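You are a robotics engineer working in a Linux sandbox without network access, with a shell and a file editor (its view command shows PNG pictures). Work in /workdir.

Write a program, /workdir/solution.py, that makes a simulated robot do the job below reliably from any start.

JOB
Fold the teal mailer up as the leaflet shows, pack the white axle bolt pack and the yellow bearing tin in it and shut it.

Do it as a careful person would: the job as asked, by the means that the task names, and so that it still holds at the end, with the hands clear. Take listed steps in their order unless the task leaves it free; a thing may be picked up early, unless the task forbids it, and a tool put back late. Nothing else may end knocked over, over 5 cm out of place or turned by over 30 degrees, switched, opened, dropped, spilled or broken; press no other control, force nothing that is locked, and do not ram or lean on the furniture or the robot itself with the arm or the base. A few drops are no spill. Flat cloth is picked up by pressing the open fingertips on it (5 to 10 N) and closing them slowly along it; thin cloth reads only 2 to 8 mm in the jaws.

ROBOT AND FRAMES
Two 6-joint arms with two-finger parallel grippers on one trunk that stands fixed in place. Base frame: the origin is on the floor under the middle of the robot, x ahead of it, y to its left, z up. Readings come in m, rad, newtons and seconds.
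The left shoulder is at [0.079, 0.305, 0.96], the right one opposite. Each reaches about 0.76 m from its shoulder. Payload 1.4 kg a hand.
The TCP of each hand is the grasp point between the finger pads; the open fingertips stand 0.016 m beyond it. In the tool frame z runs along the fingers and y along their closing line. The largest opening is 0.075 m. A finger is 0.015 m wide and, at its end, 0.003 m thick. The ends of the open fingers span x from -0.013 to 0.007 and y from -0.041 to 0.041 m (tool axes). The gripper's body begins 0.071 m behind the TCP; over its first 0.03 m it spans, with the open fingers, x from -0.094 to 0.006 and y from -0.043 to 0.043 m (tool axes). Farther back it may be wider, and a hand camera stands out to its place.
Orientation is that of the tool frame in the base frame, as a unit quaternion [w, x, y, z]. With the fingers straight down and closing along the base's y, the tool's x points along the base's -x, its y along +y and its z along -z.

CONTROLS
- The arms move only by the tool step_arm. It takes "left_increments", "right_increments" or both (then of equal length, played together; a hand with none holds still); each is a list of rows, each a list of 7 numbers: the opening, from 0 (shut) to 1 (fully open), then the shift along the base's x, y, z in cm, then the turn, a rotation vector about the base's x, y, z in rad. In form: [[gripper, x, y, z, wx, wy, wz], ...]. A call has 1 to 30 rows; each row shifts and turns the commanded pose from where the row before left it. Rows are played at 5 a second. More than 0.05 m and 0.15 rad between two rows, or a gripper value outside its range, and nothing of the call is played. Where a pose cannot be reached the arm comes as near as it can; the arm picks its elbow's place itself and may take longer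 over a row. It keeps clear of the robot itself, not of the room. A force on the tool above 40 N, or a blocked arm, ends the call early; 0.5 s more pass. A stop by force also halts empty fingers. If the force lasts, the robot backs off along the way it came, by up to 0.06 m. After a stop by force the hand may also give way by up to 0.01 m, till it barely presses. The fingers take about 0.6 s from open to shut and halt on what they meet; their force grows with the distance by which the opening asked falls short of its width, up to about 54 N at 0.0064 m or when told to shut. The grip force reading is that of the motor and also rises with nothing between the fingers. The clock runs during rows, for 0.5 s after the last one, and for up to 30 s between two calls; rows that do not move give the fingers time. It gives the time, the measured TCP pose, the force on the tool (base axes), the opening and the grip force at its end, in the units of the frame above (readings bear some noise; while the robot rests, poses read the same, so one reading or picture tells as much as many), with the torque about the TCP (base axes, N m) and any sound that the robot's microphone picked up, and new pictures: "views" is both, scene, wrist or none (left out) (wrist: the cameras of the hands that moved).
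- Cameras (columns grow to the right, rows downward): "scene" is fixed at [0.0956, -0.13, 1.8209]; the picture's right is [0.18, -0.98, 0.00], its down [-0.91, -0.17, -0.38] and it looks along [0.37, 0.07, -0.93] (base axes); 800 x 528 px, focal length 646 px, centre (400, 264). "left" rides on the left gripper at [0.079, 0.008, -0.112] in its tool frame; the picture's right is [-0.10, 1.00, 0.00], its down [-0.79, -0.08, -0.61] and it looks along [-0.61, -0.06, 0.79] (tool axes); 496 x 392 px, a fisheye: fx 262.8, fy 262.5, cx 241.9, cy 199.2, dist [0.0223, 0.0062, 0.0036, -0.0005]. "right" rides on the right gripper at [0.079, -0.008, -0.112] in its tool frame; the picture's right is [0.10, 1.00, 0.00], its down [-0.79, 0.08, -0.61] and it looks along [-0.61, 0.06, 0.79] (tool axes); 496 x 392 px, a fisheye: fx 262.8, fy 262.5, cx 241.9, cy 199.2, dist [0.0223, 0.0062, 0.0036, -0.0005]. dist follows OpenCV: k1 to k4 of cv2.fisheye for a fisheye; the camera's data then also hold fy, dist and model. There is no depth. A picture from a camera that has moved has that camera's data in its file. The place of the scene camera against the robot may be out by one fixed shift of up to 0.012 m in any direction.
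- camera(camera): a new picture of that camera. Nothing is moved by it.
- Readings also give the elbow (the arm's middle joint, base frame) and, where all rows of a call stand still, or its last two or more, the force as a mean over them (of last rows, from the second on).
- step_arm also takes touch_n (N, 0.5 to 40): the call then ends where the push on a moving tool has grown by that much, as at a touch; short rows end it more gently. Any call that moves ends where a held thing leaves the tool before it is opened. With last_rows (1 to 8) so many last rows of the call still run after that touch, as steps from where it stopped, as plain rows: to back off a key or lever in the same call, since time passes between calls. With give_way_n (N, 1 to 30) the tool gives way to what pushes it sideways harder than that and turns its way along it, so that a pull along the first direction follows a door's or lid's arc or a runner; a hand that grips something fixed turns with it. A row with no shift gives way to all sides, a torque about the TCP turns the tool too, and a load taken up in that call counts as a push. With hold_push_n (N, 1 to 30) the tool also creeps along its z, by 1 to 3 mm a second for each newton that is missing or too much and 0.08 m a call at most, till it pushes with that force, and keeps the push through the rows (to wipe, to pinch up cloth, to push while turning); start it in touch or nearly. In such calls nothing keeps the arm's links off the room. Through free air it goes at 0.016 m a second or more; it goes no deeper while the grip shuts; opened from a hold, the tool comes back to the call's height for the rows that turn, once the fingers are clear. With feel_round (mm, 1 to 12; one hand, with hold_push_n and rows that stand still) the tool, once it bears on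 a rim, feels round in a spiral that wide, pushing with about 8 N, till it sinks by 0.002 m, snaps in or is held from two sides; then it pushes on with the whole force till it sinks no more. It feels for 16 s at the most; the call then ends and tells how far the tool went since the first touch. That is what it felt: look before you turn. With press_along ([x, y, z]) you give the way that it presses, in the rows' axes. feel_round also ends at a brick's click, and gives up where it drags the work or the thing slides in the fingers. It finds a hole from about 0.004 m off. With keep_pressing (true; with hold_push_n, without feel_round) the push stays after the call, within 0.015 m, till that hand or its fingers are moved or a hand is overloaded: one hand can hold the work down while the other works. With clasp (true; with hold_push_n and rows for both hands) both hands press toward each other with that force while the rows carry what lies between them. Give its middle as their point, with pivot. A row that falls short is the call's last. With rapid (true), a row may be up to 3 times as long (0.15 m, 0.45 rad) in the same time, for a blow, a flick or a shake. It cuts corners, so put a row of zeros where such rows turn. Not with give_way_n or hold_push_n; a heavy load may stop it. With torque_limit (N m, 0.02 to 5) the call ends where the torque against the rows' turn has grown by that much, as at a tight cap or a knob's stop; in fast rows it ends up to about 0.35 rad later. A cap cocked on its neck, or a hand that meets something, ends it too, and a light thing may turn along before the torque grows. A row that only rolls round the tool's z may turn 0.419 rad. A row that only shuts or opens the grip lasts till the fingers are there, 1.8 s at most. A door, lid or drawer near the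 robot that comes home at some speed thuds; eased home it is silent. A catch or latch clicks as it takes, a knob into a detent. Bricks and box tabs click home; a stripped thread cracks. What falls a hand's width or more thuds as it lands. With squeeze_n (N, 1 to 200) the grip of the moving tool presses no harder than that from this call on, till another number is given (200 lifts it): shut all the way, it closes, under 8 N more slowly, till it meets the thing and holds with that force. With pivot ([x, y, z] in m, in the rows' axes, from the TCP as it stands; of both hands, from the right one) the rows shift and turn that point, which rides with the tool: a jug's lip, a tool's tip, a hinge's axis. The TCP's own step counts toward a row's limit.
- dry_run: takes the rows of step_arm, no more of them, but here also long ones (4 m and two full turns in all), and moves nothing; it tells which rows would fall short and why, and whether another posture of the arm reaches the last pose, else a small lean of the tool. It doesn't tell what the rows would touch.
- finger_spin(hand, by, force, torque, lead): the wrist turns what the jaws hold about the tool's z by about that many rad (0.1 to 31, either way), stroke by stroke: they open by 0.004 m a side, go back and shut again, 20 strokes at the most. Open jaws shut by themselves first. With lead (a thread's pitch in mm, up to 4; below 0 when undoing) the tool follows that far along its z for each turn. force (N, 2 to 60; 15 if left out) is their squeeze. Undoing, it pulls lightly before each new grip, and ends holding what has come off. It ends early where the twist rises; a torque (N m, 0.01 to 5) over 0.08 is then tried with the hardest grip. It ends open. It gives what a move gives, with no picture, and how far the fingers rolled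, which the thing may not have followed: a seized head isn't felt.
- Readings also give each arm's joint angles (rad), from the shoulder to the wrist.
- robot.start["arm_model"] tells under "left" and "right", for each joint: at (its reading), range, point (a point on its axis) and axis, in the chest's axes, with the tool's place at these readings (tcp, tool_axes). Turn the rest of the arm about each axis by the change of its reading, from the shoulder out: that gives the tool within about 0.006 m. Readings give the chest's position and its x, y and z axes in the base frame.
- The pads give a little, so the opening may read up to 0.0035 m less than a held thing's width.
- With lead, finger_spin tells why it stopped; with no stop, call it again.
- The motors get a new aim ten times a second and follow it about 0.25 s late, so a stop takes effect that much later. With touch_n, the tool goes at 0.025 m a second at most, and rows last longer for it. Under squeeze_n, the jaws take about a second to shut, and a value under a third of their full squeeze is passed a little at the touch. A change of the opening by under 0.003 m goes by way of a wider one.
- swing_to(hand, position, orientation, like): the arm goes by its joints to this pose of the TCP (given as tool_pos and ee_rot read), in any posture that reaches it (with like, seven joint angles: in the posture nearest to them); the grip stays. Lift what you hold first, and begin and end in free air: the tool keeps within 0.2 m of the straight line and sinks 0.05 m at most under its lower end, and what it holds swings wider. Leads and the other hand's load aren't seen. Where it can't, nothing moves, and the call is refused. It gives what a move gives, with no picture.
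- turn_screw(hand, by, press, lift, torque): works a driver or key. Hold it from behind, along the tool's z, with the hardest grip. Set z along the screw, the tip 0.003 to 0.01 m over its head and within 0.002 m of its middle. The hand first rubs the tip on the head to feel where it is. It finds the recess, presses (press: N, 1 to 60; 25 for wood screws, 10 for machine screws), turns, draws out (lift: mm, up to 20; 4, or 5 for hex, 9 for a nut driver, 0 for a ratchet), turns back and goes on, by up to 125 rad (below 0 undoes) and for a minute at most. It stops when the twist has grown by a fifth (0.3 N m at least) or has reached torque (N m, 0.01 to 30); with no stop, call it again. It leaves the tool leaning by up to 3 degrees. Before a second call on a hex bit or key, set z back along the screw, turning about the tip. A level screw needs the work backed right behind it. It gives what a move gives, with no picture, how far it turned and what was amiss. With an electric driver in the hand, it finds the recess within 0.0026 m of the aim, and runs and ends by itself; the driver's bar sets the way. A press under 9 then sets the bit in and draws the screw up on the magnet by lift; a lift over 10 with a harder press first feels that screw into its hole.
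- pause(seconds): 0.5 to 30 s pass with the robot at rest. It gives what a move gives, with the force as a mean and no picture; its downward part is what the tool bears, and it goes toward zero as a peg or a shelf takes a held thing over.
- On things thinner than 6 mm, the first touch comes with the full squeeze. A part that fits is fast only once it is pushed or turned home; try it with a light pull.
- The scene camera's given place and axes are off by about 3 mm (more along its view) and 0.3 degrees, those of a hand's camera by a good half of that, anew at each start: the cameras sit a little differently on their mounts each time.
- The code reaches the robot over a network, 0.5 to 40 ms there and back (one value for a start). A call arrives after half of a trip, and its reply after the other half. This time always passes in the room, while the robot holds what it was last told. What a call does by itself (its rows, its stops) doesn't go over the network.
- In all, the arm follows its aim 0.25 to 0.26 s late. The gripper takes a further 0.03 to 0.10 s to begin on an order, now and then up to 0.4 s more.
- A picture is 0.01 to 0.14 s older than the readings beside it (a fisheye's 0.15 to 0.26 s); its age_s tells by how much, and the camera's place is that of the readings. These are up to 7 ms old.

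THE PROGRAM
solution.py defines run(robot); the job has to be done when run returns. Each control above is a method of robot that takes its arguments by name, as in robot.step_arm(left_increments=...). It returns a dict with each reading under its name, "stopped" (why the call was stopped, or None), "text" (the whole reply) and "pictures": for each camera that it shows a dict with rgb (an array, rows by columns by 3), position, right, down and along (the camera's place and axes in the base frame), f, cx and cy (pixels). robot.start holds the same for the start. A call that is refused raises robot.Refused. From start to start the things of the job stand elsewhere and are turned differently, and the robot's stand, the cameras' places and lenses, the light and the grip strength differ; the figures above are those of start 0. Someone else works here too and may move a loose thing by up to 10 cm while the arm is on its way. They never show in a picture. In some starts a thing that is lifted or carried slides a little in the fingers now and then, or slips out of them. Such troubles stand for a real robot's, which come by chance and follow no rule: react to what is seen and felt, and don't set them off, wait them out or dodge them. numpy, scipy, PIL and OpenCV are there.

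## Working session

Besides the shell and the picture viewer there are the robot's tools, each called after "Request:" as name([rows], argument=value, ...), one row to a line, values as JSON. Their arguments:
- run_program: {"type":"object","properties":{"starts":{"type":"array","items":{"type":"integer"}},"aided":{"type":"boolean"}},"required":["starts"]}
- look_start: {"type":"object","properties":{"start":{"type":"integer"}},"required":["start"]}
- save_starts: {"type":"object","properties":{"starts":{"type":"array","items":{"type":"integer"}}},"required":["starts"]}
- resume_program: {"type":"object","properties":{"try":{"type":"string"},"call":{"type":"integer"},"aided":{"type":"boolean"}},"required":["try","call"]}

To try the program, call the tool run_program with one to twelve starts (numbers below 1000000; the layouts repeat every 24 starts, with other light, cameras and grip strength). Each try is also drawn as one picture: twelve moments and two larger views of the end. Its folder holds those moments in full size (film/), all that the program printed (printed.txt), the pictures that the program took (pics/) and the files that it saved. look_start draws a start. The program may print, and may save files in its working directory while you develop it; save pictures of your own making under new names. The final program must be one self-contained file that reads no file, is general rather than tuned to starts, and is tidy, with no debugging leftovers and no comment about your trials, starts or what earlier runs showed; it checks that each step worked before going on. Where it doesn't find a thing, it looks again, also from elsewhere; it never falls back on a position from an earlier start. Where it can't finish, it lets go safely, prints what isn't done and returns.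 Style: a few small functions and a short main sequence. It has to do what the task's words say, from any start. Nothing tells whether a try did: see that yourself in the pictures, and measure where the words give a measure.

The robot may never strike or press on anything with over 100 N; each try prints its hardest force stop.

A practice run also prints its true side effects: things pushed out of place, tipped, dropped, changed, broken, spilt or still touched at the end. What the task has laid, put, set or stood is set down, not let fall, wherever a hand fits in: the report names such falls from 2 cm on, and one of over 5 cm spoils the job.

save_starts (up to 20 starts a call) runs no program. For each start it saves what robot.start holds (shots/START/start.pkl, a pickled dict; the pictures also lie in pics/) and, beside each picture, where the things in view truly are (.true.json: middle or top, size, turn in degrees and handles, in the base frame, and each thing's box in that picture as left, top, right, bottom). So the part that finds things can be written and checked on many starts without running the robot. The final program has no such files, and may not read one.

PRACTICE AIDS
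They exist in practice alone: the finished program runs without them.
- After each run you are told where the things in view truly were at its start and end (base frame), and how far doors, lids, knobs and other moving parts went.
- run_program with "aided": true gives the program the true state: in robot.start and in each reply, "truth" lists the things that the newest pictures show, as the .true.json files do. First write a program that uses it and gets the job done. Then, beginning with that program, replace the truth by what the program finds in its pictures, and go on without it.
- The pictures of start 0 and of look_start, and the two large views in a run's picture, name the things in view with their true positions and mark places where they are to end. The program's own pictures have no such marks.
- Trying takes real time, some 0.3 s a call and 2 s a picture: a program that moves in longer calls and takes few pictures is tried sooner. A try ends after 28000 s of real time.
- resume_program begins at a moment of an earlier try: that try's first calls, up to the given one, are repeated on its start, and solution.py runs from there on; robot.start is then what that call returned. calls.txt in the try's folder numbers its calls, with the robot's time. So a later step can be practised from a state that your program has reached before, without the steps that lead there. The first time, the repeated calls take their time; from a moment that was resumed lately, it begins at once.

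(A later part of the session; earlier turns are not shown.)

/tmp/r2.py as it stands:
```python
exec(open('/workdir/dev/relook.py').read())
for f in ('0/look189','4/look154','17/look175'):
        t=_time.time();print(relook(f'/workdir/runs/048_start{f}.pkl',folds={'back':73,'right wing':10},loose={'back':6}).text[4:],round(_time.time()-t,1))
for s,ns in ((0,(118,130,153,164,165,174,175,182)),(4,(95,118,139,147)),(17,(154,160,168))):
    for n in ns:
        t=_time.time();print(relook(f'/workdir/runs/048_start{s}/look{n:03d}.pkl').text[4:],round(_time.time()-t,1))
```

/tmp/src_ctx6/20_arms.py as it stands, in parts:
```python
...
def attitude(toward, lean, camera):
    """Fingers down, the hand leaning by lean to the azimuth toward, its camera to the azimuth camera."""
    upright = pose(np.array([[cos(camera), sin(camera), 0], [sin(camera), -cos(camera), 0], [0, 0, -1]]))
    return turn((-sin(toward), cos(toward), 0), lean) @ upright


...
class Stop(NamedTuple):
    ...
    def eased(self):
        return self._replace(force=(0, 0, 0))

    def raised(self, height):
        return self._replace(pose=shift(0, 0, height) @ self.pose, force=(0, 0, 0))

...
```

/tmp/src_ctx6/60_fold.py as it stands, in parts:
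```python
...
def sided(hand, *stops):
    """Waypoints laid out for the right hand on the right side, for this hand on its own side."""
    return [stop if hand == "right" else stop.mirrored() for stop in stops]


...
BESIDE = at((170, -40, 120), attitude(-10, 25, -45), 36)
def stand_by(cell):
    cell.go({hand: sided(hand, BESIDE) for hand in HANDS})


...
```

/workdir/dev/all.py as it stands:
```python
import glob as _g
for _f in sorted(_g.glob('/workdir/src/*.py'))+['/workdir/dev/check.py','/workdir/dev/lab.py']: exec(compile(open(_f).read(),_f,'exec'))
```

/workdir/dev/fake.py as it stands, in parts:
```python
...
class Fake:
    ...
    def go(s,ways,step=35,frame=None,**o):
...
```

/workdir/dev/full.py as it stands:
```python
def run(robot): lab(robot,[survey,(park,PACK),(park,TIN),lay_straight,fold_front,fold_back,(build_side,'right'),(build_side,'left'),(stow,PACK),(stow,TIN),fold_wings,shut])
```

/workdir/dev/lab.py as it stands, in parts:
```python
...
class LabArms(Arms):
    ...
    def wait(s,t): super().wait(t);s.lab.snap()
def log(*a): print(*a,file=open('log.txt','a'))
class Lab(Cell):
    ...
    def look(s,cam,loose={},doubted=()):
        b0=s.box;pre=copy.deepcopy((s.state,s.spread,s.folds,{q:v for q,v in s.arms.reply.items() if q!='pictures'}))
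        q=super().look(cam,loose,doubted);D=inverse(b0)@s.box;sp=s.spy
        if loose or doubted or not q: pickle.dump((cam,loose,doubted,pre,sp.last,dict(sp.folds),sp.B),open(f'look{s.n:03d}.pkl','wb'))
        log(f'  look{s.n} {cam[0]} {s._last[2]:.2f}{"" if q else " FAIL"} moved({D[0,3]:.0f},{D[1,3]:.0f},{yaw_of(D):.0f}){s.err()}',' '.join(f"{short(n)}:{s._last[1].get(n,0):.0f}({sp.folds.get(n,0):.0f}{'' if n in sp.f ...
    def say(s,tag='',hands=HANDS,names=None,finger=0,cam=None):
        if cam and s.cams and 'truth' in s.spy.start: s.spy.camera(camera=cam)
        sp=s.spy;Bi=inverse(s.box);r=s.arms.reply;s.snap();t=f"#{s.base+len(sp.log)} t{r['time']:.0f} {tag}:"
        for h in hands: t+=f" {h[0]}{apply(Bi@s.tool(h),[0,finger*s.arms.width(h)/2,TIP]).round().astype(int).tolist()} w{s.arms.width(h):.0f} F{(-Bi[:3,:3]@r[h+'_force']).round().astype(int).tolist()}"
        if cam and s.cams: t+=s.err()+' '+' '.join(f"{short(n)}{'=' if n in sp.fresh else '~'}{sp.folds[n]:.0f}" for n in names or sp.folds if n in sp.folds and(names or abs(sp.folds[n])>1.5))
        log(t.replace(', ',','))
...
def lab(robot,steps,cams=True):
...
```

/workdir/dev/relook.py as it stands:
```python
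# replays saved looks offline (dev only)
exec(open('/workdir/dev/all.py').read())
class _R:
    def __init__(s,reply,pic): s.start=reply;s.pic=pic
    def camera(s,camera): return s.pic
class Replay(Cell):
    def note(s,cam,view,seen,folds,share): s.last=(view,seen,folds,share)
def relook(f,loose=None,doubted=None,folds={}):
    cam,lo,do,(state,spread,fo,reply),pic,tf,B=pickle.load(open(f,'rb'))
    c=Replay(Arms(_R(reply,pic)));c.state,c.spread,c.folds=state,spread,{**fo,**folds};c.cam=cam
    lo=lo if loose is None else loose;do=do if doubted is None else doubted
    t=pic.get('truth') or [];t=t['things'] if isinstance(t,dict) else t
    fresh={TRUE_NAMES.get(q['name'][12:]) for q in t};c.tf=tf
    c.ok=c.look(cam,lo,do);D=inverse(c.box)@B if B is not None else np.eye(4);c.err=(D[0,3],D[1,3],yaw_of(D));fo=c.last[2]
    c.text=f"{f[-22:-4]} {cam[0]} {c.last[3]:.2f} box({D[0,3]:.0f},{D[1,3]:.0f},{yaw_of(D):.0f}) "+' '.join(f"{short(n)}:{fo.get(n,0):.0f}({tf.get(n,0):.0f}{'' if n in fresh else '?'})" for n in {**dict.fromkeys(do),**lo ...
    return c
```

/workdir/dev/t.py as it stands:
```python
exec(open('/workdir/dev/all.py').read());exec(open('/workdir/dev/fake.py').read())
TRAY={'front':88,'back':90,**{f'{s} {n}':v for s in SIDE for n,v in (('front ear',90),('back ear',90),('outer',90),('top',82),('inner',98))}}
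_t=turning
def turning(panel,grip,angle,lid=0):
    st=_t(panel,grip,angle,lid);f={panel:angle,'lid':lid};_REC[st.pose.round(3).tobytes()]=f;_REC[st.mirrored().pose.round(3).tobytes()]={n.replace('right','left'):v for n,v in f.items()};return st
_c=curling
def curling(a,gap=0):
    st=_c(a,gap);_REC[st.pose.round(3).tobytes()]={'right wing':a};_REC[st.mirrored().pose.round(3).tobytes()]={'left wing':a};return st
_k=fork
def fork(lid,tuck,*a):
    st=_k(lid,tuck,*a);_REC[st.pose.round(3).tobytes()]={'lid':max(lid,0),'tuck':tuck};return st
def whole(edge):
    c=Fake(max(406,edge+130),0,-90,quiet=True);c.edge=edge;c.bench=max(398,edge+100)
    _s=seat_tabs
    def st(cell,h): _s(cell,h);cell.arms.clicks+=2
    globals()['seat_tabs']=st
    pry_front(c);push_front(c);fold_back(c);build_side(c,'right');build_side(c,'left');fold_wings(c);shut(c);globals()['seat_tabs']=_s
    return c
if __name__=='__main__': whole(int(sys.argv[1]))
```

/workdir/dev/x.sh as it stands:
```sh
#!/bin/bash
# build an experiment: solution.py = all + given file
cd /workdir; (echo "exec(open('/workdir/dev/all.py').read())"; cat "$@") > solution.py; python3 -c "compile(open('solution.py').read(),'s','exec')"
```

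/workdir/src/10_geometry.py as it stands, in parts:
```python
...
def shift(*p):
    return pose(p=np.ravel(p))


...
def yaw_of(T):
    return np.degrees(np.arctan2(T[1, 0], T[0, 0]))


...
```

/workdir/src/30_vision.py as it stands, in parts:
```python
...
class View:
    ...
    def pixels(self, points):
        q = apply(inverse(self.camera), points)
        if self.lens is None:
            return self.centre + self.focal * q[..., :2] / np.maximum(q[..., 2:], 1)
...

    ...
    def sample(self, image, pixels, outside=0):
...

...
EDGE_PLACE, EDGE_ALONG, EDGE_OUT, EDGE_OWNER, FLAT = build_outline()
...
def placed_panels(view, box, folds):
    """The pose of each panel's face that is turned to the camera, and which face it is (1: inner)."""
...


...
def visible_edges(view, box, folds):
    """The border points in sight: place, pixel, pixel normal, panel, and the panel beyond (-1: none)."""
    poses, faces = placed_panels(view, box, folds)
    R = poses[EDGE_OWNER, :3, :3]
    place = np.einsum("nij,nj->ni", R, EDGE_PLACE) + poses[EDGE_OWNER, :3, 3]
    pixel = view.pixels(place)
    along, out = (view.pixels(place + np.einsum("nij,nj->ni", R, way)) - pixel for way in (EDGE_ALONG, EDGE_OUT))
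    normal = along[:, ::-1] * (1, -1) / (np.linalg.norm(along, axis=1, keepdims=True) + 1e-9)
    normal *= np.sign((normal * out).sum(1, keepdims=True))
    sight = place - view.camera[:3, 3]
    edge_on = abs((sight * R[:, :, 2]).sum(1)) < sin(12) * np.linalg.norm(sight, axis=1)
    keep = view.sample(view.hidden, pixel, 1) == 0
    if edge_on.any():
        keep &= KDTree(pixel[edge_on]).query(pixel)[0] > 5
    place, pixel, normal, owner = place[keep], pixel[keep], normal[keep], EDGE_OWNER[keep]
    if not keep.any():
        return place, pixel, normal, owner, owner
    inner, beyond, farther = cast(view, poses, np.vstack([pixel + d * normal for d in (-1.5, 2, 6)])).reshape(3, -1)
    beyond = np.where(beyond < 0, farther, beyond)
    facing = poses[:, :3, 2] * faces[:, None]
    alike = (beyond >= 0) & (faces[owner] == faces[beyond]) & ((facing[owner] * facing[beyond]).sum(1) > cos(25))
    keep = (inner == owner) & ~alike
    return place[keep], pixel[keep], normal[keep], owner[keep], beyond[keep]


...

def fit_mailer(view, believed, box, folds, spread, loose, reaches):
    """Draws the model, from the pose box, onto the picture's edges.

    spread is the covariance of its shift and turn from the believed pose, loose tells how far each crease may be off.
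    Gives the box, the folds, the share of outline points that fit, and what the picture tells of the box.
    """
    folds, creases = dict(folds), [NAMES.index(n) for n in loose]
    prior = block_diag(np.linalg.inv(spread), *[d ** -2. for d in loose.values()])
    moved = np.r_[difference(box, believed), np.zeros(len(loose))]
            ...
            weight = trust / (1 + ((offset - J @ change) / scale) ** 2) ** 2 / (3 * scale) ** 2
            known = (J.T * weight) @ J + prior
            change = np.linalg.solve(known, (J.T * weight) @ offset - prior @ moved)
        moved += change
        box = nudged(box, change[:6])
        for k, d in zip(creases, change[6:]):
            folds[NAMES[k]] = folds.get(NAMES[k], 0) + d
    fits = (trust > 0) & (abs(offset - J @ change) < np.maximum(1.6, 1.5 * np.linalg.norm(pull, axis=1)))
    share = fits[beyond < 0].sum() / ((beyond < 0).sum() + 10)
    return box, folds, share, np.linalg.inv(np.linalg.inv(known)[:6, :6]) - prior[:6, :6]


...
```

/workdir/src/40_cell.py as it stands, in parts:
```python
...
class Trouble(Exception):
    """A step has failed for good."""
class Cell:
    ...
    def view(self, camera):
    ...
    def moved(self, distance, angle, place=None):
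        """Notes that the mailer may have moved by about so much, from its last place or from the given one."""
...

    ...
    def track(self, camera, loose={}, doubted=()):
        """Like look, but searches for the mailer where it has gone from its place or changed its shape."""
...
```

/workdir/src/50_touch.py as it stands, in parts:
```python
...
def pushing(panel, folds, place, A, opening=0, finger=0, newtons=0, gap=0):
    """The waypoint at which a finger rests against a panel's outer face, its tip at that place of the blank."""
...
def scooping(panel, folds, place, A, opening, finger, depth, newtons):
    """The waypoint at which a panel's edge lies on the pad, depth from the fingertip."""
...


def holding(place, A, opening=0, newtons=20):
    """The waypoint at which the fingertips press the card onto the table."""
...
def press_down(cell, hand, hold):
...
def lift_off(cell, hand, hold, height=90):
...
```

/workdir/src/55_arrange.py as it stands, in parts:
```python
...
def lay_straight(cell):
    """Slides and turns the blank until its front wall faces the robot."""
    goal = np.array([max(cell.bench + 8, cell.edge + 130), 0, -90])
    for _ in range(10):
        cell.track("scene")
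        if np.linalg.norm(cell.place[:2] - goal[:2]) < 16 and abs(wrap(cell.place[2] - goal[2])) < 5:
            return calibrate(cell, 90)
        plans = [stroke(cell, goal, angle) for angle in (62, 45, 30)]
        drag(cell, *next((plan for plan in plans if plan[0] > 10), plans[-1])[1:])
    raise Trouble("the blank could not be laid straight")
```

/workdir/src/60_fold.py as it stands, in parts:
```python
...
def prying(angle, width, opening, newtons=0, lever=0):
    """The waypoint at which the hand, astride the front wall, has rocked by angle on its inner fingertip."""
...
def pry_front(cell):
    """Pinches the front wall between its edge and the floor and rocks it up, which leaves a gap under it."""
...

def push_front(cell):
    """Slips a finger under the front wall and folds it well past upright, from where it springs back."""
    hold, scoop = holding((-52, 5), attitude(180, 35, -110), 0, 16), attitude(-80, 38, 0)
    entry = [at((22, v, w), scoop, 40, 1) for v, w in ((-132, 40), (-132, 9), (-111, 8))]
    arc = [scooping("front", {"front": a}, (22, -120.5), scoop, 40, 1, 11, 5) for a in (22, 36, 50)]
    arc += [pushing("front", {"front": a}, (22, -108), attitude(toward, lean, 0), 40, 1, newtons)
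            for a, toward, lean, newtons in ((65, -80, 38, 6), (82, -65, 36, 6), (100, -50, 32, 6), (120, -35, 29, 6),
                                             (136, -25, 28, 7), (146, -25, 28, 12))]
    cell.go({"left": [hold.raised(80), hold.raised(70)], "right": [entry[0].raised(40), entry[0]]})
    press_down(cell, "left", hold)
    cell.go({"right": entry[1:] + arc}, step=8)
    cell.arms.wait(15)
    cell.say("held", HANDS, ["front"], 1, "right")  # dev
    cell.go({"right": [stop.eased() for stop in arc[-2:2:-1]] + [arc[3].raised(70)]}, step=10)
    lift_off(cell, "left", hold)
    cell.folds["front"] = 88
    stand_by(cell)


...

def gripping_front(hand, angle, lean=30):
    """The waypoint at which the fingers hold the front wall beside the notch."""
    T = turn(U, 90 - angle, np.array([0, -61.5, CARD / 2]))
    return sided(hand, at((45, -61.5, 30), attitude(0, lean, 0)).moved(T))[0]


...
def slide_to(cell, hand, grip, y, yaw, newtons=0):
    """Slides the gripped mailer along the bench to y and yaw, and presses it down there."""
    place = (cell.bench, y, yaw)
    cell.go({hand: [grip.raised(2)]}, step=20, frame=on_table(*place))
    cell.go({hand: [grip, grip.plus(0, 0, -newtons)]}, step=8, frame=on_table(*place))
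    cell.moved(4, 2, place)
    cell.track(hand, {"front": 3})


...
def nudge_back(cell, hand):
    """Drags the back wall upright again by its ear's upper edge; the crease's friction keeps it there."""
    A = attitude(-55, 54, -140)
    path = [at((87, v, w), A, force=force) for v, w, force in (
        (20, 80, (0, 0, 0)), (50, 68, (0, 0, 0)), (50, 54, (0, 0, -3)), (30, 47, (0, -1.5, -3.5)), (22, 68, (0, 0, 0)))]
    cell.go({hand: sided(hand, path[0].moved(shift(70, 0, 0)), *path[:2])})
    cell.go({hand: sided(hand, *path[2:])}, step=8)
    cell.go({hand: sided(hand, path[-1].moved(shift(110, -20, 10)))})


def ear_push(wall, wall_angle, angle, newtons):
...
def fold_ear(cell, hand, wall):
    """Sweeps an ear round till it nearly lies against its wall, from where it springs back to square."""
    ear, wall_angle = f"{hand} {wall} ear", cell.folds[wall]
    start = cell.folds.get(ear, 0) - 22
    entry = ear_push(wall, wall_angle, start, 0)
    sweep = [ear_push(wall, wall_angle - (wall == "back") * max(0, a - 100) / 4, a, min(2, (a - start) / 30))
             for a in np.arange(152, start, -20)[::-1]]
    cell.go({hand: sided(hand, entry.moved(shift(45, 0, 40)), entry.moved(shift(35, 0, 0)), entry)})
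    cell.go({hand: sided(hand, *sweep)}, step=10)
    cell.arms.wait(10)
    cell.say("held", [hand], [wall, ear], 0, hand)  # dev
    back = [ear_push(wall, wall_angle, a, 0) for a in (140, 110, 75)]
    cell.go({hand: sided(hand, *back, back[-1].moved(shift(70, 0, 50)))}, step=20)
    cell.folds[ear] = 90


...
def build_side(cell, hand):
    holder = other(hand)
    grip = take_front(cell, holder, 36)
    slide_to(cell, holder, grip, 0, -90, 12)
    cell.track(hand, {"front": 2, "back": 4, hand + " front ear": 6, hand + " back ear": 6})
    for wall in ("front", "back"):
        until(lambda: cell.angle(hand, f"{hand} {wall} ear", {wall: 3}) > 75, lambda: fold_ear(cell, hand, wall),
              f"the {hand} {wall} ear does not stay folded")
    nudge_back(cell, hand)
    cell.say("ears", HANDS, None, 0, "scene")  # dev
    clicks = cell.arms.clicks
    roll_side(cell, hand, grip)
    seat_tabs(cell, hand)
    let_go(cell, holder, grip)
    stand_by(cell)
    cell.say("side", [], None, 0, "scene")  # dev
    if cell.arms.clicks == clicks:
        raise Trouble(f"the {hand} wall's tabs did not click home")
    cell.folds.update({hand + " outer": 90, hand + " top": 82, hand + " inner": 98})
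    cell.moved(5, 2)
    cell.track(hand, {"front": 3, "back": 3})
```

```bash
cd /workdir; python3 - <<'E'
p='src/30_vision.py';s=open(p).read()
s=s.replace("""    sight = place - view.camera[:3, 3]
    edge_on = abs((sight * R[:, :, 2]).sum(1)) < sin(12) * np.linalg.norm(sight, axis=1)
    keep = view.sample(view.hidden, pixel, 1) == 0
    if edge_on.any():
        keep &= KDTree(pixel[edge_on]).query(pixel)[0] > 5
    place, pixel""","""    keep = view.sample(view.hidden, pixel, 1) == 0
    place, pixel""")
s=s.replace('''def fit_mailer(''','''def blurred(view, box, folds, pixel):
    """Which pixels lie by a panel that is seen edge-on, so that its cut edge hides the outline."""
    poses = placed_panels(view, box, folds)[0][EDGE_OWNER]
    place = np.einsum("nij,nj->ni", poses[:, :3, :3], EDGE_PLACE) + poses[:, :3, 3]
    sight = place - view.camera[:3, 3]
    edge_on = abs((sight * poses[:, :3, 2]).sum(1)) < sin(12) * np.linalg.norm(sight, axis=1)
    return KDTree(view.pixels(place[edge_on])).query(pixel)[0] < 5 if edge_on.any() else np.zeros(len(pixel), bool)


def fit_mailer(''')
s=s.replace("    share = fits[beyond < 0].sum() / ((beyond < 0).sum() + 10)\n","    telling = (beyond < 0) & (fits | ~blurred(view, box, folds, pixel))\n    share = fits[telling].sum() / (telling.sum() + 10)\n")
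open(p,'w').write(s)

p='src/60_fold.py';s=open(p).read()
a=s.index("def push_front");b=s.index("def gripping_front")
s=s[:a]+'''def push_front(cell, flat):
    """Slips a finger under the front wall and raises it: halfway if it lies flat, else well past upright."""
    hold, scoop = holding((-52, 5), attitude(180, 35, -110), 0, 16), attitude(-80, 38, 0)
    entry = [at((22, v, w), scoop, 40, 1) for v, w in ((-132, 40), (-132, 9), (-111, 8))]
    arc = [scooping("front", {"front": a}, (22, -120.5), scoop, 40, 1, 11, 5) for a in (22, 36, 50)]
    arc += [pushing("front", {"front": a}, (22, -108), attitude(toward, lean, 0), 40, 1, newtons)
            for a, toward, lean, newtons in ((65, -80, 38, 6), (82, -65, 36, 6), (100, -50, 32, 6), (120, -35, 29, 6),
                                             (136, -25, 28, 7), (146, -25, 28, 12))]
    arc = entry[1:] + arc[:5] if flat else arc[1:]
    cell.go({"left": [hold.raised(80), hold.raised(70)], "right": [entry[0].raised(40), entry[0]]})
    press_down(cell, "left", hold)
    cell.go({"right": arc}, step=8)
    cell.arms.wait(1 if flat else 15)
    cell.say("held", HANDS, ["front"], 1, "right")  # dev
    cell.go({"right": [stop.eased() for stop in arc[-2:-6:-1] if not flat] + [entry[0], entry[0].raised(40)]}, step=15)
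    lift_off(cell, "left", hold)
    cell.folds["front"] = 40 if flat else 86
    cell.moved(3, 2)


def fold_front(cell):
    """Folds the front wall so far that it springs back to upright."""
    for _ in range(7):
        cell.go({"left": sided("left", BESIDE), "right": [prying(5, JAW, JAW).raised(50)]})
        angle = cell.angle("right", "front")
        if angle > 81:
            return
        if angle < 24:
            pry_front(cell)
            cell.moved(2, 1)
            cell.track("right", {"front": 5})
        push_front(cell, angle < 24)
    raise Trouble("the front wall does not stand")


'''+s[b:]
s=s.replace("""    cell.moved(4, 2, place)
    cell.track(hand, {"front": 3})""","""    cell.moved(4, 2, place)
    cell.look(hand, {"front": 3})""")
s=s.replace("""    cell.folds[ear] = 90
""","""    cell.folds.update({ear: 90, "back": 73, hand + " wing": 10} if wall == "back" else {ear: 100})
""")
s=s.replace("""f"{hand} {wall} ear", {wall: 3})""","""f"{hand} {wall} ear", {wall: 5})""")
s=s.replace("""    cell.go({hand: sided(hand, path[-1].moved(shift(110, -20, 10)))})
""","""    cell.go({hand: sided(hand, path[-1].moved(shift(110, -20, 10)))})
    cell.folds["back"] = 88
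""")
s=s.replace("""    cell.say("ears", HANDS, None, 0, "scene")  # dev
""","""    cell.say("ears", HANDS, None, 0, hand)  # dev
""")
open(p,'w').write(s)
p='src/55_arrange.py';s=open(p).read()
s=s.replace("goal = np.array([max(cell.bench + 8, cell.edge + 130), 0, -90])","goal = np.array([cell.bench + 6, -10, -92])")
open(p,'w').write(s)
p='dev/lab.py';s=open(p).read()
s=s.replace("    def say(s,tag","""    def track(s,cam,loose={},doubted=()):
        if 'truth' not in s.spy.start or not s.folds: return super().track(cam,loose,doubted)
        st=s.state.copy(),s.spread.copy()
        try: super().track(cam,loose,doubted)
        except Trouble:
            s.state,s.spread=st;B=s.spy.B;s.moved(1,1,(B[0,3],B[1,3],yaw_of(B)));s.folds.update({n:v for n,v in s.spy.folds.items() if n in s.spy.fresh});log('  RESCUED')
    def say(s,tag""")
open(p,'w').write(s)
E
python3 /tmp/r2.py; sed -i 's/pry_front(c);push_front(c);/pry_front(c);push_front(c,True);c.go({"left": sided("left", BESIDE), "right": [prying(5, JAW, JAW).raised(50)]});push_front(c,False);c.go({"left": sided("left", BESIDE), "right": [prying(5, JAW, JAW).raised(50)]});/; s/max(406,edge+130)/max(404,edge+106)/' dev/t.py; python3 dev/t.py 328 | head -12 | cut -c1-150
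```

```text
start0/look189 r 0.91 box(2,4,0) rbe:92(90) back:72(72) 1.4
start4/look154 r 0.87 box(-2,2,0) rbe:88(87) back:72(73) 1.6
tart17/look175 r 0.91 box(-0,3,1) rbe:88(88) back:73(73) 2.2
start0/look118 r 0.94 box(1,-1,0) front:47(47) 1.8
start0/look130 r 0.95 box(1,-1,0) front:86(84) 1.4
start0/look153 l 0.73 box(-2,1,0) back:42(41) front:85(84) lid:0(1) 1.3
start0/look164 r 0.89 box(3,2,-0) front:85(83) back:90(148?) rfe:0(-1) rbe:-15(-14) 0.2
start0/look165 s 0.86 box(3,1,-0) back:89(148?) lid:1(9?) 1.2
start0/look174 l 0.74 box(4,4,0) front:84(84) 0.2
start0/look175 r 0.82 box(3,2,-0) front:86(84) back:89(87) rfe:1(-1) rbe:-16(-14?) 0.2
start0/look182 r 0.76 box(2,3,2) rfe:105(100) front:85(84) 1.7
start4/look095 r 0.94 box(-2,2,0) front:87(85) 1.4
start4/look118 l 0.65 box(-8,-1,-0) back:42(41) front:85(85) lid:2(1) 1.3
start4/look139 l 0.81 box(0,3,-0) front:83(84) 0.2
start4/look147 r 0.88 box(-2,2,0) rfe:96(102) front:86(84) 1.7
tart17/look154 l 0.82 box(-0,1,-0) front:84(84) 0.2
tart17/look160 l 0.80 box(4,4,0) front:84(85) 0.2
tart17/look168 r 0.84 box(0,3,1) rfe:96(100) front:86(85) 1.3
push_front:36 (50) [l front 8 @7f-2]
take_front:70 (60) [hands -27 @0]
take_front:72 (62) [hands -27 @0]
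slide_to:88 (63) [hands 2 @0]
slide_to:89 (65) [hands 4 @0]
raise_back:108 (67) [r table 7 @1body] [hands 19 @0]
raise_back:110 (68) [r table 7 @0body]
push_back:133 (96) [r right wing -1 @1f-3]
slide_to:88 (109) [l left front ear 4 @0f-2]
fold_ear:193 (114) [r right front ear -0 @2f-2]
fold_ear:193 (130) [r right back ear -0 @2f-3]
fold_ear:194 (140) [r right back ear -1 @0f-2]
```

```bash
cd /workdir; python3 - <<'E'
p='src/60_fold.py';s=open(p).read()
s=s.replace("arc = entry[1:] + arc[:5] if flat else arc[1:]","arc = entry[1:] + arc[:5] if flat else [entry[1].raised(6)] + arc")
s=s.replace("prying(5, JAW, JAW).raised(50)]})\n        angle","prying(5, JAW, JAW).raised(70)]})\n        angle")
s=s.replace("        if angle > 81:\n            return\n","        if angle > 81:\n            return stand_by(cell)\n")
open(p,'w').write(s)
E
sed -i 's/raised(50)\]});fold_back/raised(70)]});stand_by(c);fold_back/' dev/t.py; python3 dev/t.py 328 | grep -E "hands|room" | cut -c1-150
cat > dev/lg.sh <<'E'
#!/bin/bash
# dev/lg.sh run start from-pattern [to-pattern]
sed -n "/$3/,/${4:-ZZZZ}/p" /workdir/runs/$1_start$2/log.txt | grep -v "^ *File\|^    \|Traceback\|^r/src\|^$" | sed 's/ w[0-9]* F/F/g; s/moved(-*[01],-*[01],-*[01]) //; s/(the readings are.*//; s/-0\([,)]\)/0\1/g' | cut -c1-${W:-160}
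E
chmod +x dev/lg.sh; dev/x.sh dev/full.py
```

```text
seat_tabs:226 (186) [r right top -1 @0f-3] [r right inner -1 @0f+4] [hands 23 @1]
seat_tabs:226 (273) [l left top -1 @0f+3] [l left inner -1 @0f-4] [hands 23 @0]
crease_tuck:52 (375) [r room 13 @6] [l left top 6 @0f+3] [l left inner 6 @0f+3]
pinch_corner:74 (391) [r room 11 @0]
```

Request:
run_program(starts=[4,13,14,17,19], aided=true)

```text
start 4: the program ran to its end; ended at 609 s after 320 calls; force stops 0; side effects: mailer front is still touched; picture: runs/049_start4/film.png
truly, at the start (base frame, m): teal mailer middle [0.408, -0.007, 0.741], turned -87.0 degrees; white axle bolt pack middle [0.44, -0.298, 0.751], turned -17.0 degrees; teal mailer inside top [0.412, -0.006, 0.743], turned -87.0 degrees; yellow bearing tin middle [0.468, 0.393, 0.75], turned 156.0 degrees; teal mailer right front ear middle [0.325, -0.133, 0.741], turned to -0.0 degrees (shut 90.0, open 0.0); teal mailer left inner wall middle [0.398, 0.186, 0.741], turned to 0.0 degrees (shut 90.0, open 0.0); teal mailer front wall middle [0.318, -0.011, 0.741], turned to 0.0 degrees (shut 90.0, open 0.0); teal mailer left wall top middle [0.4, 0.154, 0.741], turned to 0.0 degrees (shut 90.0, open 0.0); teal mailer left front ear middle [0.313, 0.111, 0.741], turned to -0.0 degrees (shut 90.0, open 0.0); teal mailer left outer wall middle [0.402, 0.121, 0.741], turned to 0.0 degrees (shut 90.0, open 0.0); teal mailer right outer wall middle [0.415, -0.134, 0.741], turned to 0.0 degrees (shut 90.0, open 0.0); teal mailer right wall top middle [0.417, -0.167, 0.741], turned to 0.0 degrees (shut 90.0, open 0.0); teal mailer right inner wall middle [0.418, -0.199, 0.741], turned to 0.0 degrees (shut 90.0, open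 0.0); teal mailer left back ear middle [0.492, 0.12, 0.741], turned to 0.0 degrees (shut 90.0, open 0.0); teal mailer right back ear middle [0.504, -0.124, 0.741], turned to 0.0 degrees (shut 90.0, open 0.0); teal mailer back wall middle [0.499, -0.002, 0.741], turned to -0.0 degrees (shut 90.0, open 0.0)
truly, at the end (base frame, m): teal mailer middle [0.409, -0.018, 0.741], turned -76.0 degrees; white axle bolt pack middle [0.418, -0.052, 0.754], turned 12.0 degrees; teal mailer inside top [0.413, -0.017, 0.743], turned -76.0 degrees; yellow bearing tin middle [0.398, 0.015, 0.753], turned 146.0 degrees; teal mailer front wall middle [0.349, -0.032, 0.771], turned to 89.9 degrees (shut 90.0, open 0.0); teal mailer right inner wall middle [0.43, -0.107, 0.771], turned to 87.7 degrees (shut 90.0, open 0.0); teal mailer right outer wall middle [0.432, -0.114, 0.771], turned to 89.5 degrees (shut 90.0, open 0.0); teal mailer right wall top middle [0.431, -0.11, 0.8], turned to 91.6 degrees (shut 90.0, open 0.0); teal mailer left lid wing middle [0.427, 0.077, 0.862], turned to 88.5 degrees (shut 90.0, open 0.0); teal mailer back wall middle [0.469, -0.003, 0.771], turned to 89.6 degrees (shut 90.0, open 0.0); teal mailer left wall top middle [0.386, 0.075, 0.8], turned to 91.9 degrees (shut 90.0, open 0.0); teal mailer right lid wing middle [0.491, -0.109, 0.862], turned to 8.4 degrees (shut 90.0, open 0.0); teal mailer lid middle [0.468, -0.003, 0.86], turned to 0.8 degrees (shut 90.0, open 0.0); teal mailer left inner wall middle [0.387, 0.071, 0.771], turned to 87.4 degrees (shut 90.0, open 0.0); teal mailer left outer wall middle [0.385, 0.078, 0.771], turned to 89.5 degrees (shut 90.0, open 0.0); teal mailer tuck flap middle [0.468, -0.003, 0.946], turned to -0.0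 degrees (shut 90.0, open 0.0)
truly, parts that move: teal mailer right front ear turns from 90 (shut) to 0 (open) degrees: -0 at the start, -13.6 to 168.2 on the way, 89.5 at the end; teal mailer left inner wall turns from 90 (shut) to 0 (open) degrees: 0 at the start, 0 to 111.1 on the way, 87.4 at the end; teal mailer front wall turns from 90 (shut) to 0 (open) degrees: 0 at the start, 0 to 141.3 on the way, 89.9 at the end; teal mailer left wall top turns from 90 (shut) to 0 (open) degrees: 0 at the start, -0.3 to 97.9 on the way, 91.9 at the end; teal mailer left front ear turns from 90 (shut) to 0 (open) degrees: -0 at the start, -13.6 to 161.4 on the way, 89.5 at the end; teal mailer left outer wall turns from 90 (shut) to 0 (open) degrees: 0 at the start, 0 to 90.5 on the way, 89.5 at the end; teal mailer right outer wall turns from 90 (shut) to 0 (open) degrees: 0 at the start, -0.1 to 90.5 on the way, 89.5 at the end; teal mailer right wall top turns from 90 (shut) to 0 (open) degrees: 0 at the start, 0 to 98 on the way, 91.6 at the end
FAILED in fold_wings Trouble('the left wing does not stay folded')

start 13: the program ran to its end; ended at 399 s after 216 calls; force stops 0; side effects: none; picture: runs/049_start13/film.png
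truly, at the start (base frame, m): teal mailer middle [0.459, 0.045, 0.741], turned -95.0 degrees; white axle bolt pack middle [0.505, -0.324, 0.751], turned 34.0 degrees; teal mailer inside top [0.463, 0.045, 0.743], turned -95.0 degrees; yellow bearing tin middle [0.44, 0.318, 0.75], turned -172.0 degrees; teal mailer right front ear middle [0.36, -0.07, 0.741], turned to -0.0 degrees (shut 90.0, open 0.0); teal mailer right inner wall middle [0.444, -0.148, 0.741], turned to 0.0 degrees (shut 90.0, open 0.0); teal mailer right wall top middle [0.446, -0.115, 0.741], turned to 0.0 degrees (shut 90.0, open 0.0); teal mailer right outer wall middle [0.449, -0.083, 0.741], turned to 0.0 degrees (shut 90.0, open 0.0); teal mailer front wall middle [0.369, 0.052, 0.741], turned to 0.0 degrees (shut 90.0, open 0.0); teal mailer right back ear middle [0.539, -0.084, 0.741], turned to 0.0 degrees (shut 90.0, open 0.0); teal mailer back wall middle [0.55, 0.038, 0.741], turned to -0.0 degrees (shut 90.0, open 0.0); teal mailer left front ear middle [0.379, 0.174, 0.741], turned to -0.0 degrees (shut 90.0, open 0.0); teal mailer right lid wing middle [0.632, -0.078, 0.741], turned to 0.0 degrees (shut 90.0, open 0.0); teal mailer left outer wall middle [0.469, 0.172, 0.741], turned to 0.0 degrees (shut 90.0, open 0.0); teal mailer left inner wall middle [0.474, 0.237, 0.741], turned to 0.0 degrees (shut 90.0, open 0.0); teal mailer lid middle [0.639, 0.031, 0.741], turned to -0.0 degrees (shut 90.0, open 0.0)
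truly, at the end (base frame, m): teal mailer middle [0.445, 0.011, 0.742], turned -88.0 degrees; teal mailer inside top [0.449, 0.012, 0.743], turned -88.0 degrees; yellow bearing tin middle [0.602, 0.392, 0.75], turned -175.0 degrees; teal mailer left front ear middle [0.375, 0.131, 0.769], turned to -0.7 degrees (shut 90.0, open 0.0); teal mailer right front ear middle [0.401, -0.107, 0.772], turned to 37.2 degrees (shut 90.0, open 0.0); teal mailer left lid wing middle [0.502, 0.123, 0.862], turned to 1.1 degrees (shut 90.0, open 0.0); teal mailer right inner wall middle [0.453, -0.179, 0.754], turned to -0.8 degrees (shut 90.0, open 0.0); teal mailer right lid wing middle [0.508, -0.094, 0.862], turned to 9.1 degrees (shut 90.0, open 0.0); teal mailer left inner wall middle [0.437, 0.204, 0.744], turned to 0.8 degrees (shut 90.0, open 0.0); teal mailer left wall top middle [0.438, 0.172, 0.742], turned to 1.3 degrees (shut 90.0, open 0.0); teal mailer right wall top middle [0.452, -0.149, 0.743], turned to 21.2 degrees (shut 90.0, open 0.0); teal mailer left outer wall middle [0.44, 0.139, 0.742], turned to 0.8 degrees (shut 90.0, open 0.0); teal mailer right outer wall middle [0.45, -0.116, 0.742], turned to -0.2 degrees (shut 90.0, open 0.0); teal mailer right back ear middle [0.485, -0.083, 0.771], turned to 87.0 degrees (shut 90.0, open 0.0); teal mailer left back ear middle [0.509, 0.136, 0.769], turned to -13.0 degrees (shut 90.0, open 0.0); teal mailer front wall middle [0.38, 0.009, 0.771], turned to 83.1 degrees (shut 90.0, open 0.0)
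truly, parts that move: teal mailer right front ear turns from 90 (shut) to 0 (open) degrees: -0 at the start, -9.7 to 71.1 on the way, 37.2 at the end; teal mailer right inner wall turns from 90 (shut) to 0 (open) degrees: 0 at the start, -0.8 to 12.1 on the way, -0.8 at the end; teal mailer right wall top turns from 90 (shut) to 0 (open) degrees: 0 at the start, -0.2 to 21.2 on the way, 21.2 at the end; teal mailer right outer wall turns from 90 (shut) to 0 (open) degrees: 0 at the start, -0.8 to 0.5 on the way, -0.2 at the end; teal mailer front wall turns from 90 (shut) to 0 (open) degrees: 0 at the start, 0 to 139.4 on the way, 83.1 at the end; teal mailer right back ear turns from 90 (shut) to 0 (open) degrees: 0 at the start, -27.9 to 146.6 on the way, 87 at the end; teal mailer back wall turns from 90 (shut) to 0 (open) degrees: -0 at the start, -0 to 89.1 on the way, 86.8 at the end; teal mailer left front ear turns from 90 (shut) to 0 (open) degrees: -0 at the start, -9.7 to -0 on the way, -0.7 at the end
FAILED in build_side Trouble("the right wall's tabs did not click home")

start 14: the program ran to its end; ended at 413 s after 187 calls; force stops 0; side effects: none; picture: runs/049_start14/film.png
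truly, at the start (base frame, m): teal mailer middle [0.456, -0.012, 0.741], turned 130.0 degrees; white axle bolt pack middle [0.491, -0.299, 0.751], turned 10.0 degrees; teal mailer inside top [0.453, -0.015, 0.743], turned 130.0 degrees; yellow bearing tin middle [0.502, 0.314, 0.75], turned -117.0 degrees; teal mailer lid middle [0.319, -0.128, 0.741], turned to -0.0 degrees (shut 90.0, open 0.0); teal mailer back wall middle [0.387, -0.071, 0.741], turned to -0.0 degrees (shut 90.0, open 0.0); teal mailer tuck flap middle [0.253, -0.184, 0.741], turned to -0.0 degrees (shut 90.0, open 0.0); teal mailer right lid wing middle [0.247, -0.046, 0.741], turned to 0.0 degrees (shut 90.0, open 0.0); teal mailer right inner wall middle [0.332, 0.136, 0.741], turned to 0.0 degrees (shut 90.0, open 0.0); teal mailer right wall top middle [0.353, 0.111, 0.741], turned to 0.0 degrees (shut 90.0, open 0.0); teal mailer left lid wing middle [0.388, -0.212, 0.741], turned to 0.0 degrees (shut 90.0, open 0.0); teal mailer right outer wall middle [0.374, 0.086, 0.741], turned to 0.0 degrees (shut 90.0, open 0.0); teal mailer right back ear middle [0.309, 0.024, 0.741], turned to 0.0 degrees (shut 90.0, open 0.0); teal mailer left back ear middle [0.467, -0.163, 0.741], turned to 0.0 degrees (shut 90.0, open 0.0); teal mailer right front ear middle [0.446, 0.139, 0.741], turned to -0.0 degrees (shut 90.0, open 0.0); teal mailer left outer wall middle [0.539, -0.11, 0.741], turned to 0.0 degrees (shut 90.0, open 0.0)
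truly, at the end (base frame, m): teal mailer middle [0.416, -0.007, 0.741], turned -86.0 degrees; white axle bolt pack middle [0.396, -0.499, 0.751], turned -2.0 degrees; teal mailer inside top [0.42, -0.006, 0.743], turned -86.0 degrees; yellow bearing tin middle [0.577, 0.39, 0.75], turned -118.0 degrees; teal mailer front wall middle [0.35, -0.012, 0.77], turned to 79.8 degrees (shut 90.0, open 0.0); teal mailer left outer wall middle [0.407, 0.121, 0.742], turned to 0.0 degrees (shut 90.0, open 0.0); teal mailer right front ear middle [0.346, -0.131, 0.767], turned to -29.7 degrees (shut 90.0, open 0.0); teal mailer left front ear middle [0.328, 0.105, 0.767], turned to -30.0 degrees (shut 90.0, open 0.0); teal mailer left wall top middle [0.404, 0.154, 0.742], turned to -0.1 degrees (shut 90.0, open 0.0); teal mailer left back ear middle [0.497, 0.122, 0.742], turned to 0.2 degrees (shut 90.0, open 0.0); teal mailer back wall middle [0.507, 0.0, 0.742], turned to 0.0 degrees (shut 90.0, open 0.0); teal mailer left inner wall middle [0.402, 0.186, 0.742], turned to 0.1 degrees (shut 90.0, open 0.0); teal mailer right outer wall middle [0.426, -0.134, 0.742], turned to 0.0 degrees (shut 90.0, open 0.0); teal mailer right wall top middle [0.429, -0.167, 0.742], turned to -0.1 degrees (shut 90.0, open 0.0); teal mailer left lid wing middle [0.589, 0.116, 0.742], turned to 0.2 degrees (shut 90.0, open 0.0); teal mailer lid middle [0.596, 0.007, 0.742], turned to -0.0 degrees (shut 90.0, open 0.0)
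truly, parts that move: teal mailer lid turns from 90 (shut) to 0 (open) degrees: -0 at the start, -0.1 to -0 on the way, -0 at the end; teal mailer back wall turns from 90 (shut) to 0 (open) degrees: -0 at the start, -0.1 to -0 on the way, 0 at the end; teal mailer tuck flap turns from 90 (shut) to 0 (open) degrees: -0 at the start, -0 to 0.5 on the way, 0.5 at the end; teal mailer right lid wing turns from 90 (shut) to 0 (open) degrees: 0 at the start, 0 to 0.4 on the way, 0 at the end; teal mailer right inner wall turns from 90 (shut) to 0 (open) degrees: 0 at the start, 0 to 0.1 on the way, 0.1 at the end; teal mailer right wall top turns from 90 (shut) to 0 (open) degrees: 0 at the start, -0.1 to 0 on the way, -0.1 at the end; teal mailer left lid wing turns from 90 (shut) to 0 (open) degrees: 0 at the start, 0 to 0.3 on the way, 0.2 at the end; teal mailer right outer wall turns from 90 (shut) to 0 (open) degrees: 0 at the start, 0 to 0.3 on the way, 0 at the end
FAILED in fold_front Trouble('the front wall does not stand')

start 17: the program ran to its end; ended at 628 s after 332 calls; force stops 0; side effects: mailer front is still touched; picture: runs/049_start17/film.png
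truly, at the start (base frame, m): teal mailer middle [0.435, -0.026, 0.741], turned -84.0 degrees; white axle bolt pack middle [0.382, -0.457, 0.751], turned 125.0 degrees; teal mailer inside top [0.439, -0.026, 0.743], turned -84.0 degrees; yellow bearing tin middle [0.396, 0.294, 0.75], turned -65.0 degrees; teal mailer left front ear middle [0.333, 0.085, 0.741], turned to -0.0 degrees (shut 90.0, open 0.0); teal mailer front wall middle [0.345, -0.036, 0.741], turned to 0.0 degrees (shut 90.0, open 0.0); teal mailer left outer wall middle [0.421, 0.101, 0.741], turned to 0.0 degrees (shut 90.0, open 0.0); teal mailer left wall top middle [0.418, 0.133, 0.741], turned to 0.0 degrees (shut 90.0, open 0.0); teal mailer left inner wall middle [0.414, 0.166, 0.741], turned to 0.0 degrees (shut 90.0, open 0.0); paste pot middle [0.576, -0.485, 0.761], turned -100.0 degrees; teal mailer left back ear middle [0.511, 0.105, 0.741], turned to 0.0 degrees (shut 90.0, open 0.0); teal mailer right front ear middle [0.36, -0.158, 0.741], turned to -0.0 degrees (shut 90.0, open 0.0); teal mailer back wall middle [0.526, -0.016, 0.741], turned to -0.0 degrees (shut 90.0, open 0.0); teal mailer right outer wall middle [0.45, -0.154, 0.741], turned to 0.0 degrees (shut 90.0, open 0.0); lube dropper middle [0.676, -0.49, 0.779], turned 90.0 degrees; teal mailer right inner wall middle [0.457, -0.218, 0.741], turned to 0.0 degrees (shut 90.0, open 0.0)
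truly, at the end (base frame, m): teal mailer middle [0.399, -0.02, 0.741], turned -76.0 degrees; white axle bolt pack middle [0.413, -0.058, 0.754], turned -166.0 degrees; teal mailer inside top [0.403, -0.019, 0.743], turned -76.0 degrees; yellow bearing tin middle [0.397, 0.013, 0.754], turned -60.0 degrees; teal mailer right front ear middle [0.388, -0.121, 0.771], turned to 89.5 degrees (shut 90.0, open 0.0); teal mailer front wall middle [0.338, -0.035, 0.771], turned to 87.6 degrees (shut 90.0, open 0.0); teal mailer right inner wall middle [0.422, -0.108, 0.771], turned to 89.4 degrees (shut 90.0, open 0.0); teal mailer right outer wall middle [0.423, -0.115, 0.771], turned to 89.5 degrees (shut 90.0, open 0.0); teal mailer right wall top middle [0.423, -0.112, 0.801], turned to 89.9 degrees (shut 90.0, open 0.0); teal mailer left lid wing middle [0.414, 0.078, 0.862], turned to 78.6 degrees (shut 90.0, open 0.0); teal mailer back wall middle [0.458, -0.005, 0.771], turned to 91.0 degrees (shut 90.0, open 0.0); teal mailer left wall top middle [0.376, 0.072, 0.801], turned to 85.5 degrees (shut 90.0, open 0.0); teal mailer right lid wing middle [0.481, -0.111, 0.862], turned to 9.2 degrees (shut 90.0, open 0.0); teal mailer lid middle [0.457, -0.005, 0.86], turned to -0.9 degrees (shut 90.0, open 0.0); teal mailer left outer wall middle [0.375, 0.076, 0.771], turned to 89.5 degrees (shut 90.0, open 0.0); teal mailer left inner wall middle [0.376, 0.069, 0.772], turned to 93.8 degrees (shut 90.0, open 0.0)
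truly, parts that move: teal mailer left front ear turns from 90 (shut) to 0 (open) degrees: -0 at the start, -11.5 to 165 on the way, 89.8 at the end; teal mailer front wall turns from 90 (shut) to 0 (open) degrees: 0 at the start, 0 to 140.3 on the way, 87.6 at the end; teal mailer left outer wall turns from 90 (shut) to 0 (open) degrees: 0 at the start, 0 to 90.5 on the way, 89.5 at the end; teal mailer left wall top turns from 90 (shut) to 0 (open) degrees: 0 at the start, -0.2 to 95.3 on the way, 85.5 at the end; teal mailer left inner wall turns from 90 (shut) to 0 (open) degrees: 0 at the start, 0 to 110.2 on the way, 93.8 at the end; teal mailer left back ear turns from 90 (shut) to 0 (open) degrees: 0 at the start, -34.2 to 159.7 on the way, 89.9 at the end; teal mailer right front ear turns from 90 (shut) to 0 (open) degrees: -0 at the start, -11.5 to 162.7 on the way, 89.5 at the end; teal mailer back wall turns from 90 (shut) to 0 (open) degrees: -0 at the start, -0 to 91.3 on the way, 91 at the end
FAILED in fold_wings Trouble('the left wing does not stay folded')

start 19: the program ran to its end; ended at 517 s after 278 calls; force stops 0; side effects: mailer front is still touched; picture: runs/049_start19/film.png
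truly, at the start (base frame, m): teal mailer middle [0.441, -0.072, 0.741], turned 31.0 degrees; white axle bolt pack middle [0.31, -0.311, 0.751], turned 17.0 degrees; teal mailer inside top [0.439, -0.069, 0.743], turned 31.0 degrees; yellow bearing tin middle [0.486, 0.287, 0.75], turned -128.0 degrees; teal mailer lid middle [0.348, 0.082, 0.741], turned to -0.0 degrees (shut 90.0, open 0.0); teal mailer left front ear middle [0.384, -0.212, 0.741], turned to -0.0 degrees (shut 90.0, open 0.0); teal mailer left outer wall middle [0.332, -0.139, 0.741], turned to 0.0 degrees (shut 90.0, open 0.0); teal mailer left wall top middle [0.304, -0.156, 0.741], turned to 0.0 degrees (shut 90.0, open 0.0); teal mailer tuck flap middle [0.303, 0.155, 0.741], turned to -0.0 degrees (shut 90.0, open 0.0); teal mailer left inner wall middle [0.276, -0.173, 0.741], turned to 0.0 degrees (shut 90.0, open 0.0); teal mailer left lid wing middle [0.254, 0.027, 0.741], turned to 0.0 degrees (shut 90.0, open 0.0); teal mailer back wall middle [0.394, 0.006, 0.741], turned to -0.0 degrees (shut 90.0, open 0.0); teal mailer right lid wing middle [0.44, 0.14, 0.741], turned to 0.0 degrees (shut 90.0, open 0.0); teal mailer left back ear middle [0.29, -0.059, 0.741], turned to 0.0 degrees (shut 90.0, open 0.0); teal mailer front wall middle [0.489, -0.15, 0.741], turned to 0.0 degrees (shut 90.0, open 0.0); teal mailer right back ear middle [0.499, 0.068, 0.741], turned to 0.0 degrees (shut 90.0, open 0.0)
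truly, at the end (base frame, m): teal mailer middle [0.404, -0.002, 0.743], turned -90.0 degrees; white axle bolt pack middle [0.398, -0.499, 0.751], turned 1.0 degrees; teal mailer inside top [0.408, -0.002, 0.744], turned -90.0 degrees; yellow bearing tin middle [0.575, 0.391, 0.75], turned -127.0 degrees; teal mailer front wall middle [0.34, -0.002, 0.771], turned to 85.2 degrees (shut 90.0, open 0.0); teal mailer right front ear middle [0.367, -0.097, 0.772], turned to 89.5 degrees (shut 90.0, open 0.0); teal mailer right inner wall middle [0.403, -0.094, 0.773], turned to 95.3 degrees (shut 90.0, open 0.0); teal mailer right outer wall middle [0.403, -0.101, 0.772], turned to 89.5 degrees (shut 90.0, open 0.0); teal mailer right wall top middle [0.403, -0.098, 0.802], turned to 83.9 degrees (shut 90.0, open 0.0); teal mailer left lid wing middle [0.472, 0.106, 0.864], turned to 0.8 degrees (shut 90.0, open 0.0); teal mailer right back ear middle [0.439, -0.098, 0.773], turned to 89.5 degrees (shut 90.0, open 0.0); teal mailer left wall top middle [0.405, 0.159, 0.743], turned to 0.8 degrees (shut 90.0, open 0.0); teal mailer left inner wall middle [0.406, 0.191, 0.744], turned to 0.7 degrees (shut 90.0, open 0.0); teal mailer left back ear middle [0.475, 0.119, 0.772], turned to -13.9 degrees (shut 90.0, open 0.0); teal mailer left front ear middle [0.341, 0.12, 0.77], turned to -0.6 degrees (shut 90.0, open 0.0); teal mailer left outer wall middle [0.405, 0.126, 0.743], turned to 0.5 degrees (shut 90.0, open 0.0)
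truly, parts that move: teal mailer lid turns from 90 (shut) to 0 (open) degrees: -0 at the start, -0 to 13 on the way, 0.1 at the end; teal mailer left front ear turns from 90 (shut) to 0 (open) degrees: -0 at the start, -11.1 to 0.2 on the way, -0.6 at the end; teal mailer left outer wall turns from 90 (shut) to 0 (open) degrees: 0 at the start, 0 to 2.2 on the way, 0.5 at the end; teal mailer left wall top turns from 90 (shut) to 0 (open) degrees: 0 at the start, -0.2 to 2 on the way, 0.8 at the end; teal mailer tuck flap turns from 90 (shut) to 0 (open) degrees: -0 at the start, -0.1 to -0 on the way, -0 at the end; teal mailer left inner wall turns from 90 (shut) to 0 (open) degrees: 0 at the start, 0 to 1.7 on the way, 0.7 at the end; teal mailer left lid wing turns from 90 (shut) to 0 (open) degrees: 0 at the start, 0 to 1 on the way, 0.8 at the end; teal mailer back wall turns from 90 (shut) to 0 (open) degrees: -0 at the start, -0.1 to 148.5 on the way, 86.1 at the end
FAILED in build_side Trouble('the left front ear does not stay folded')
```

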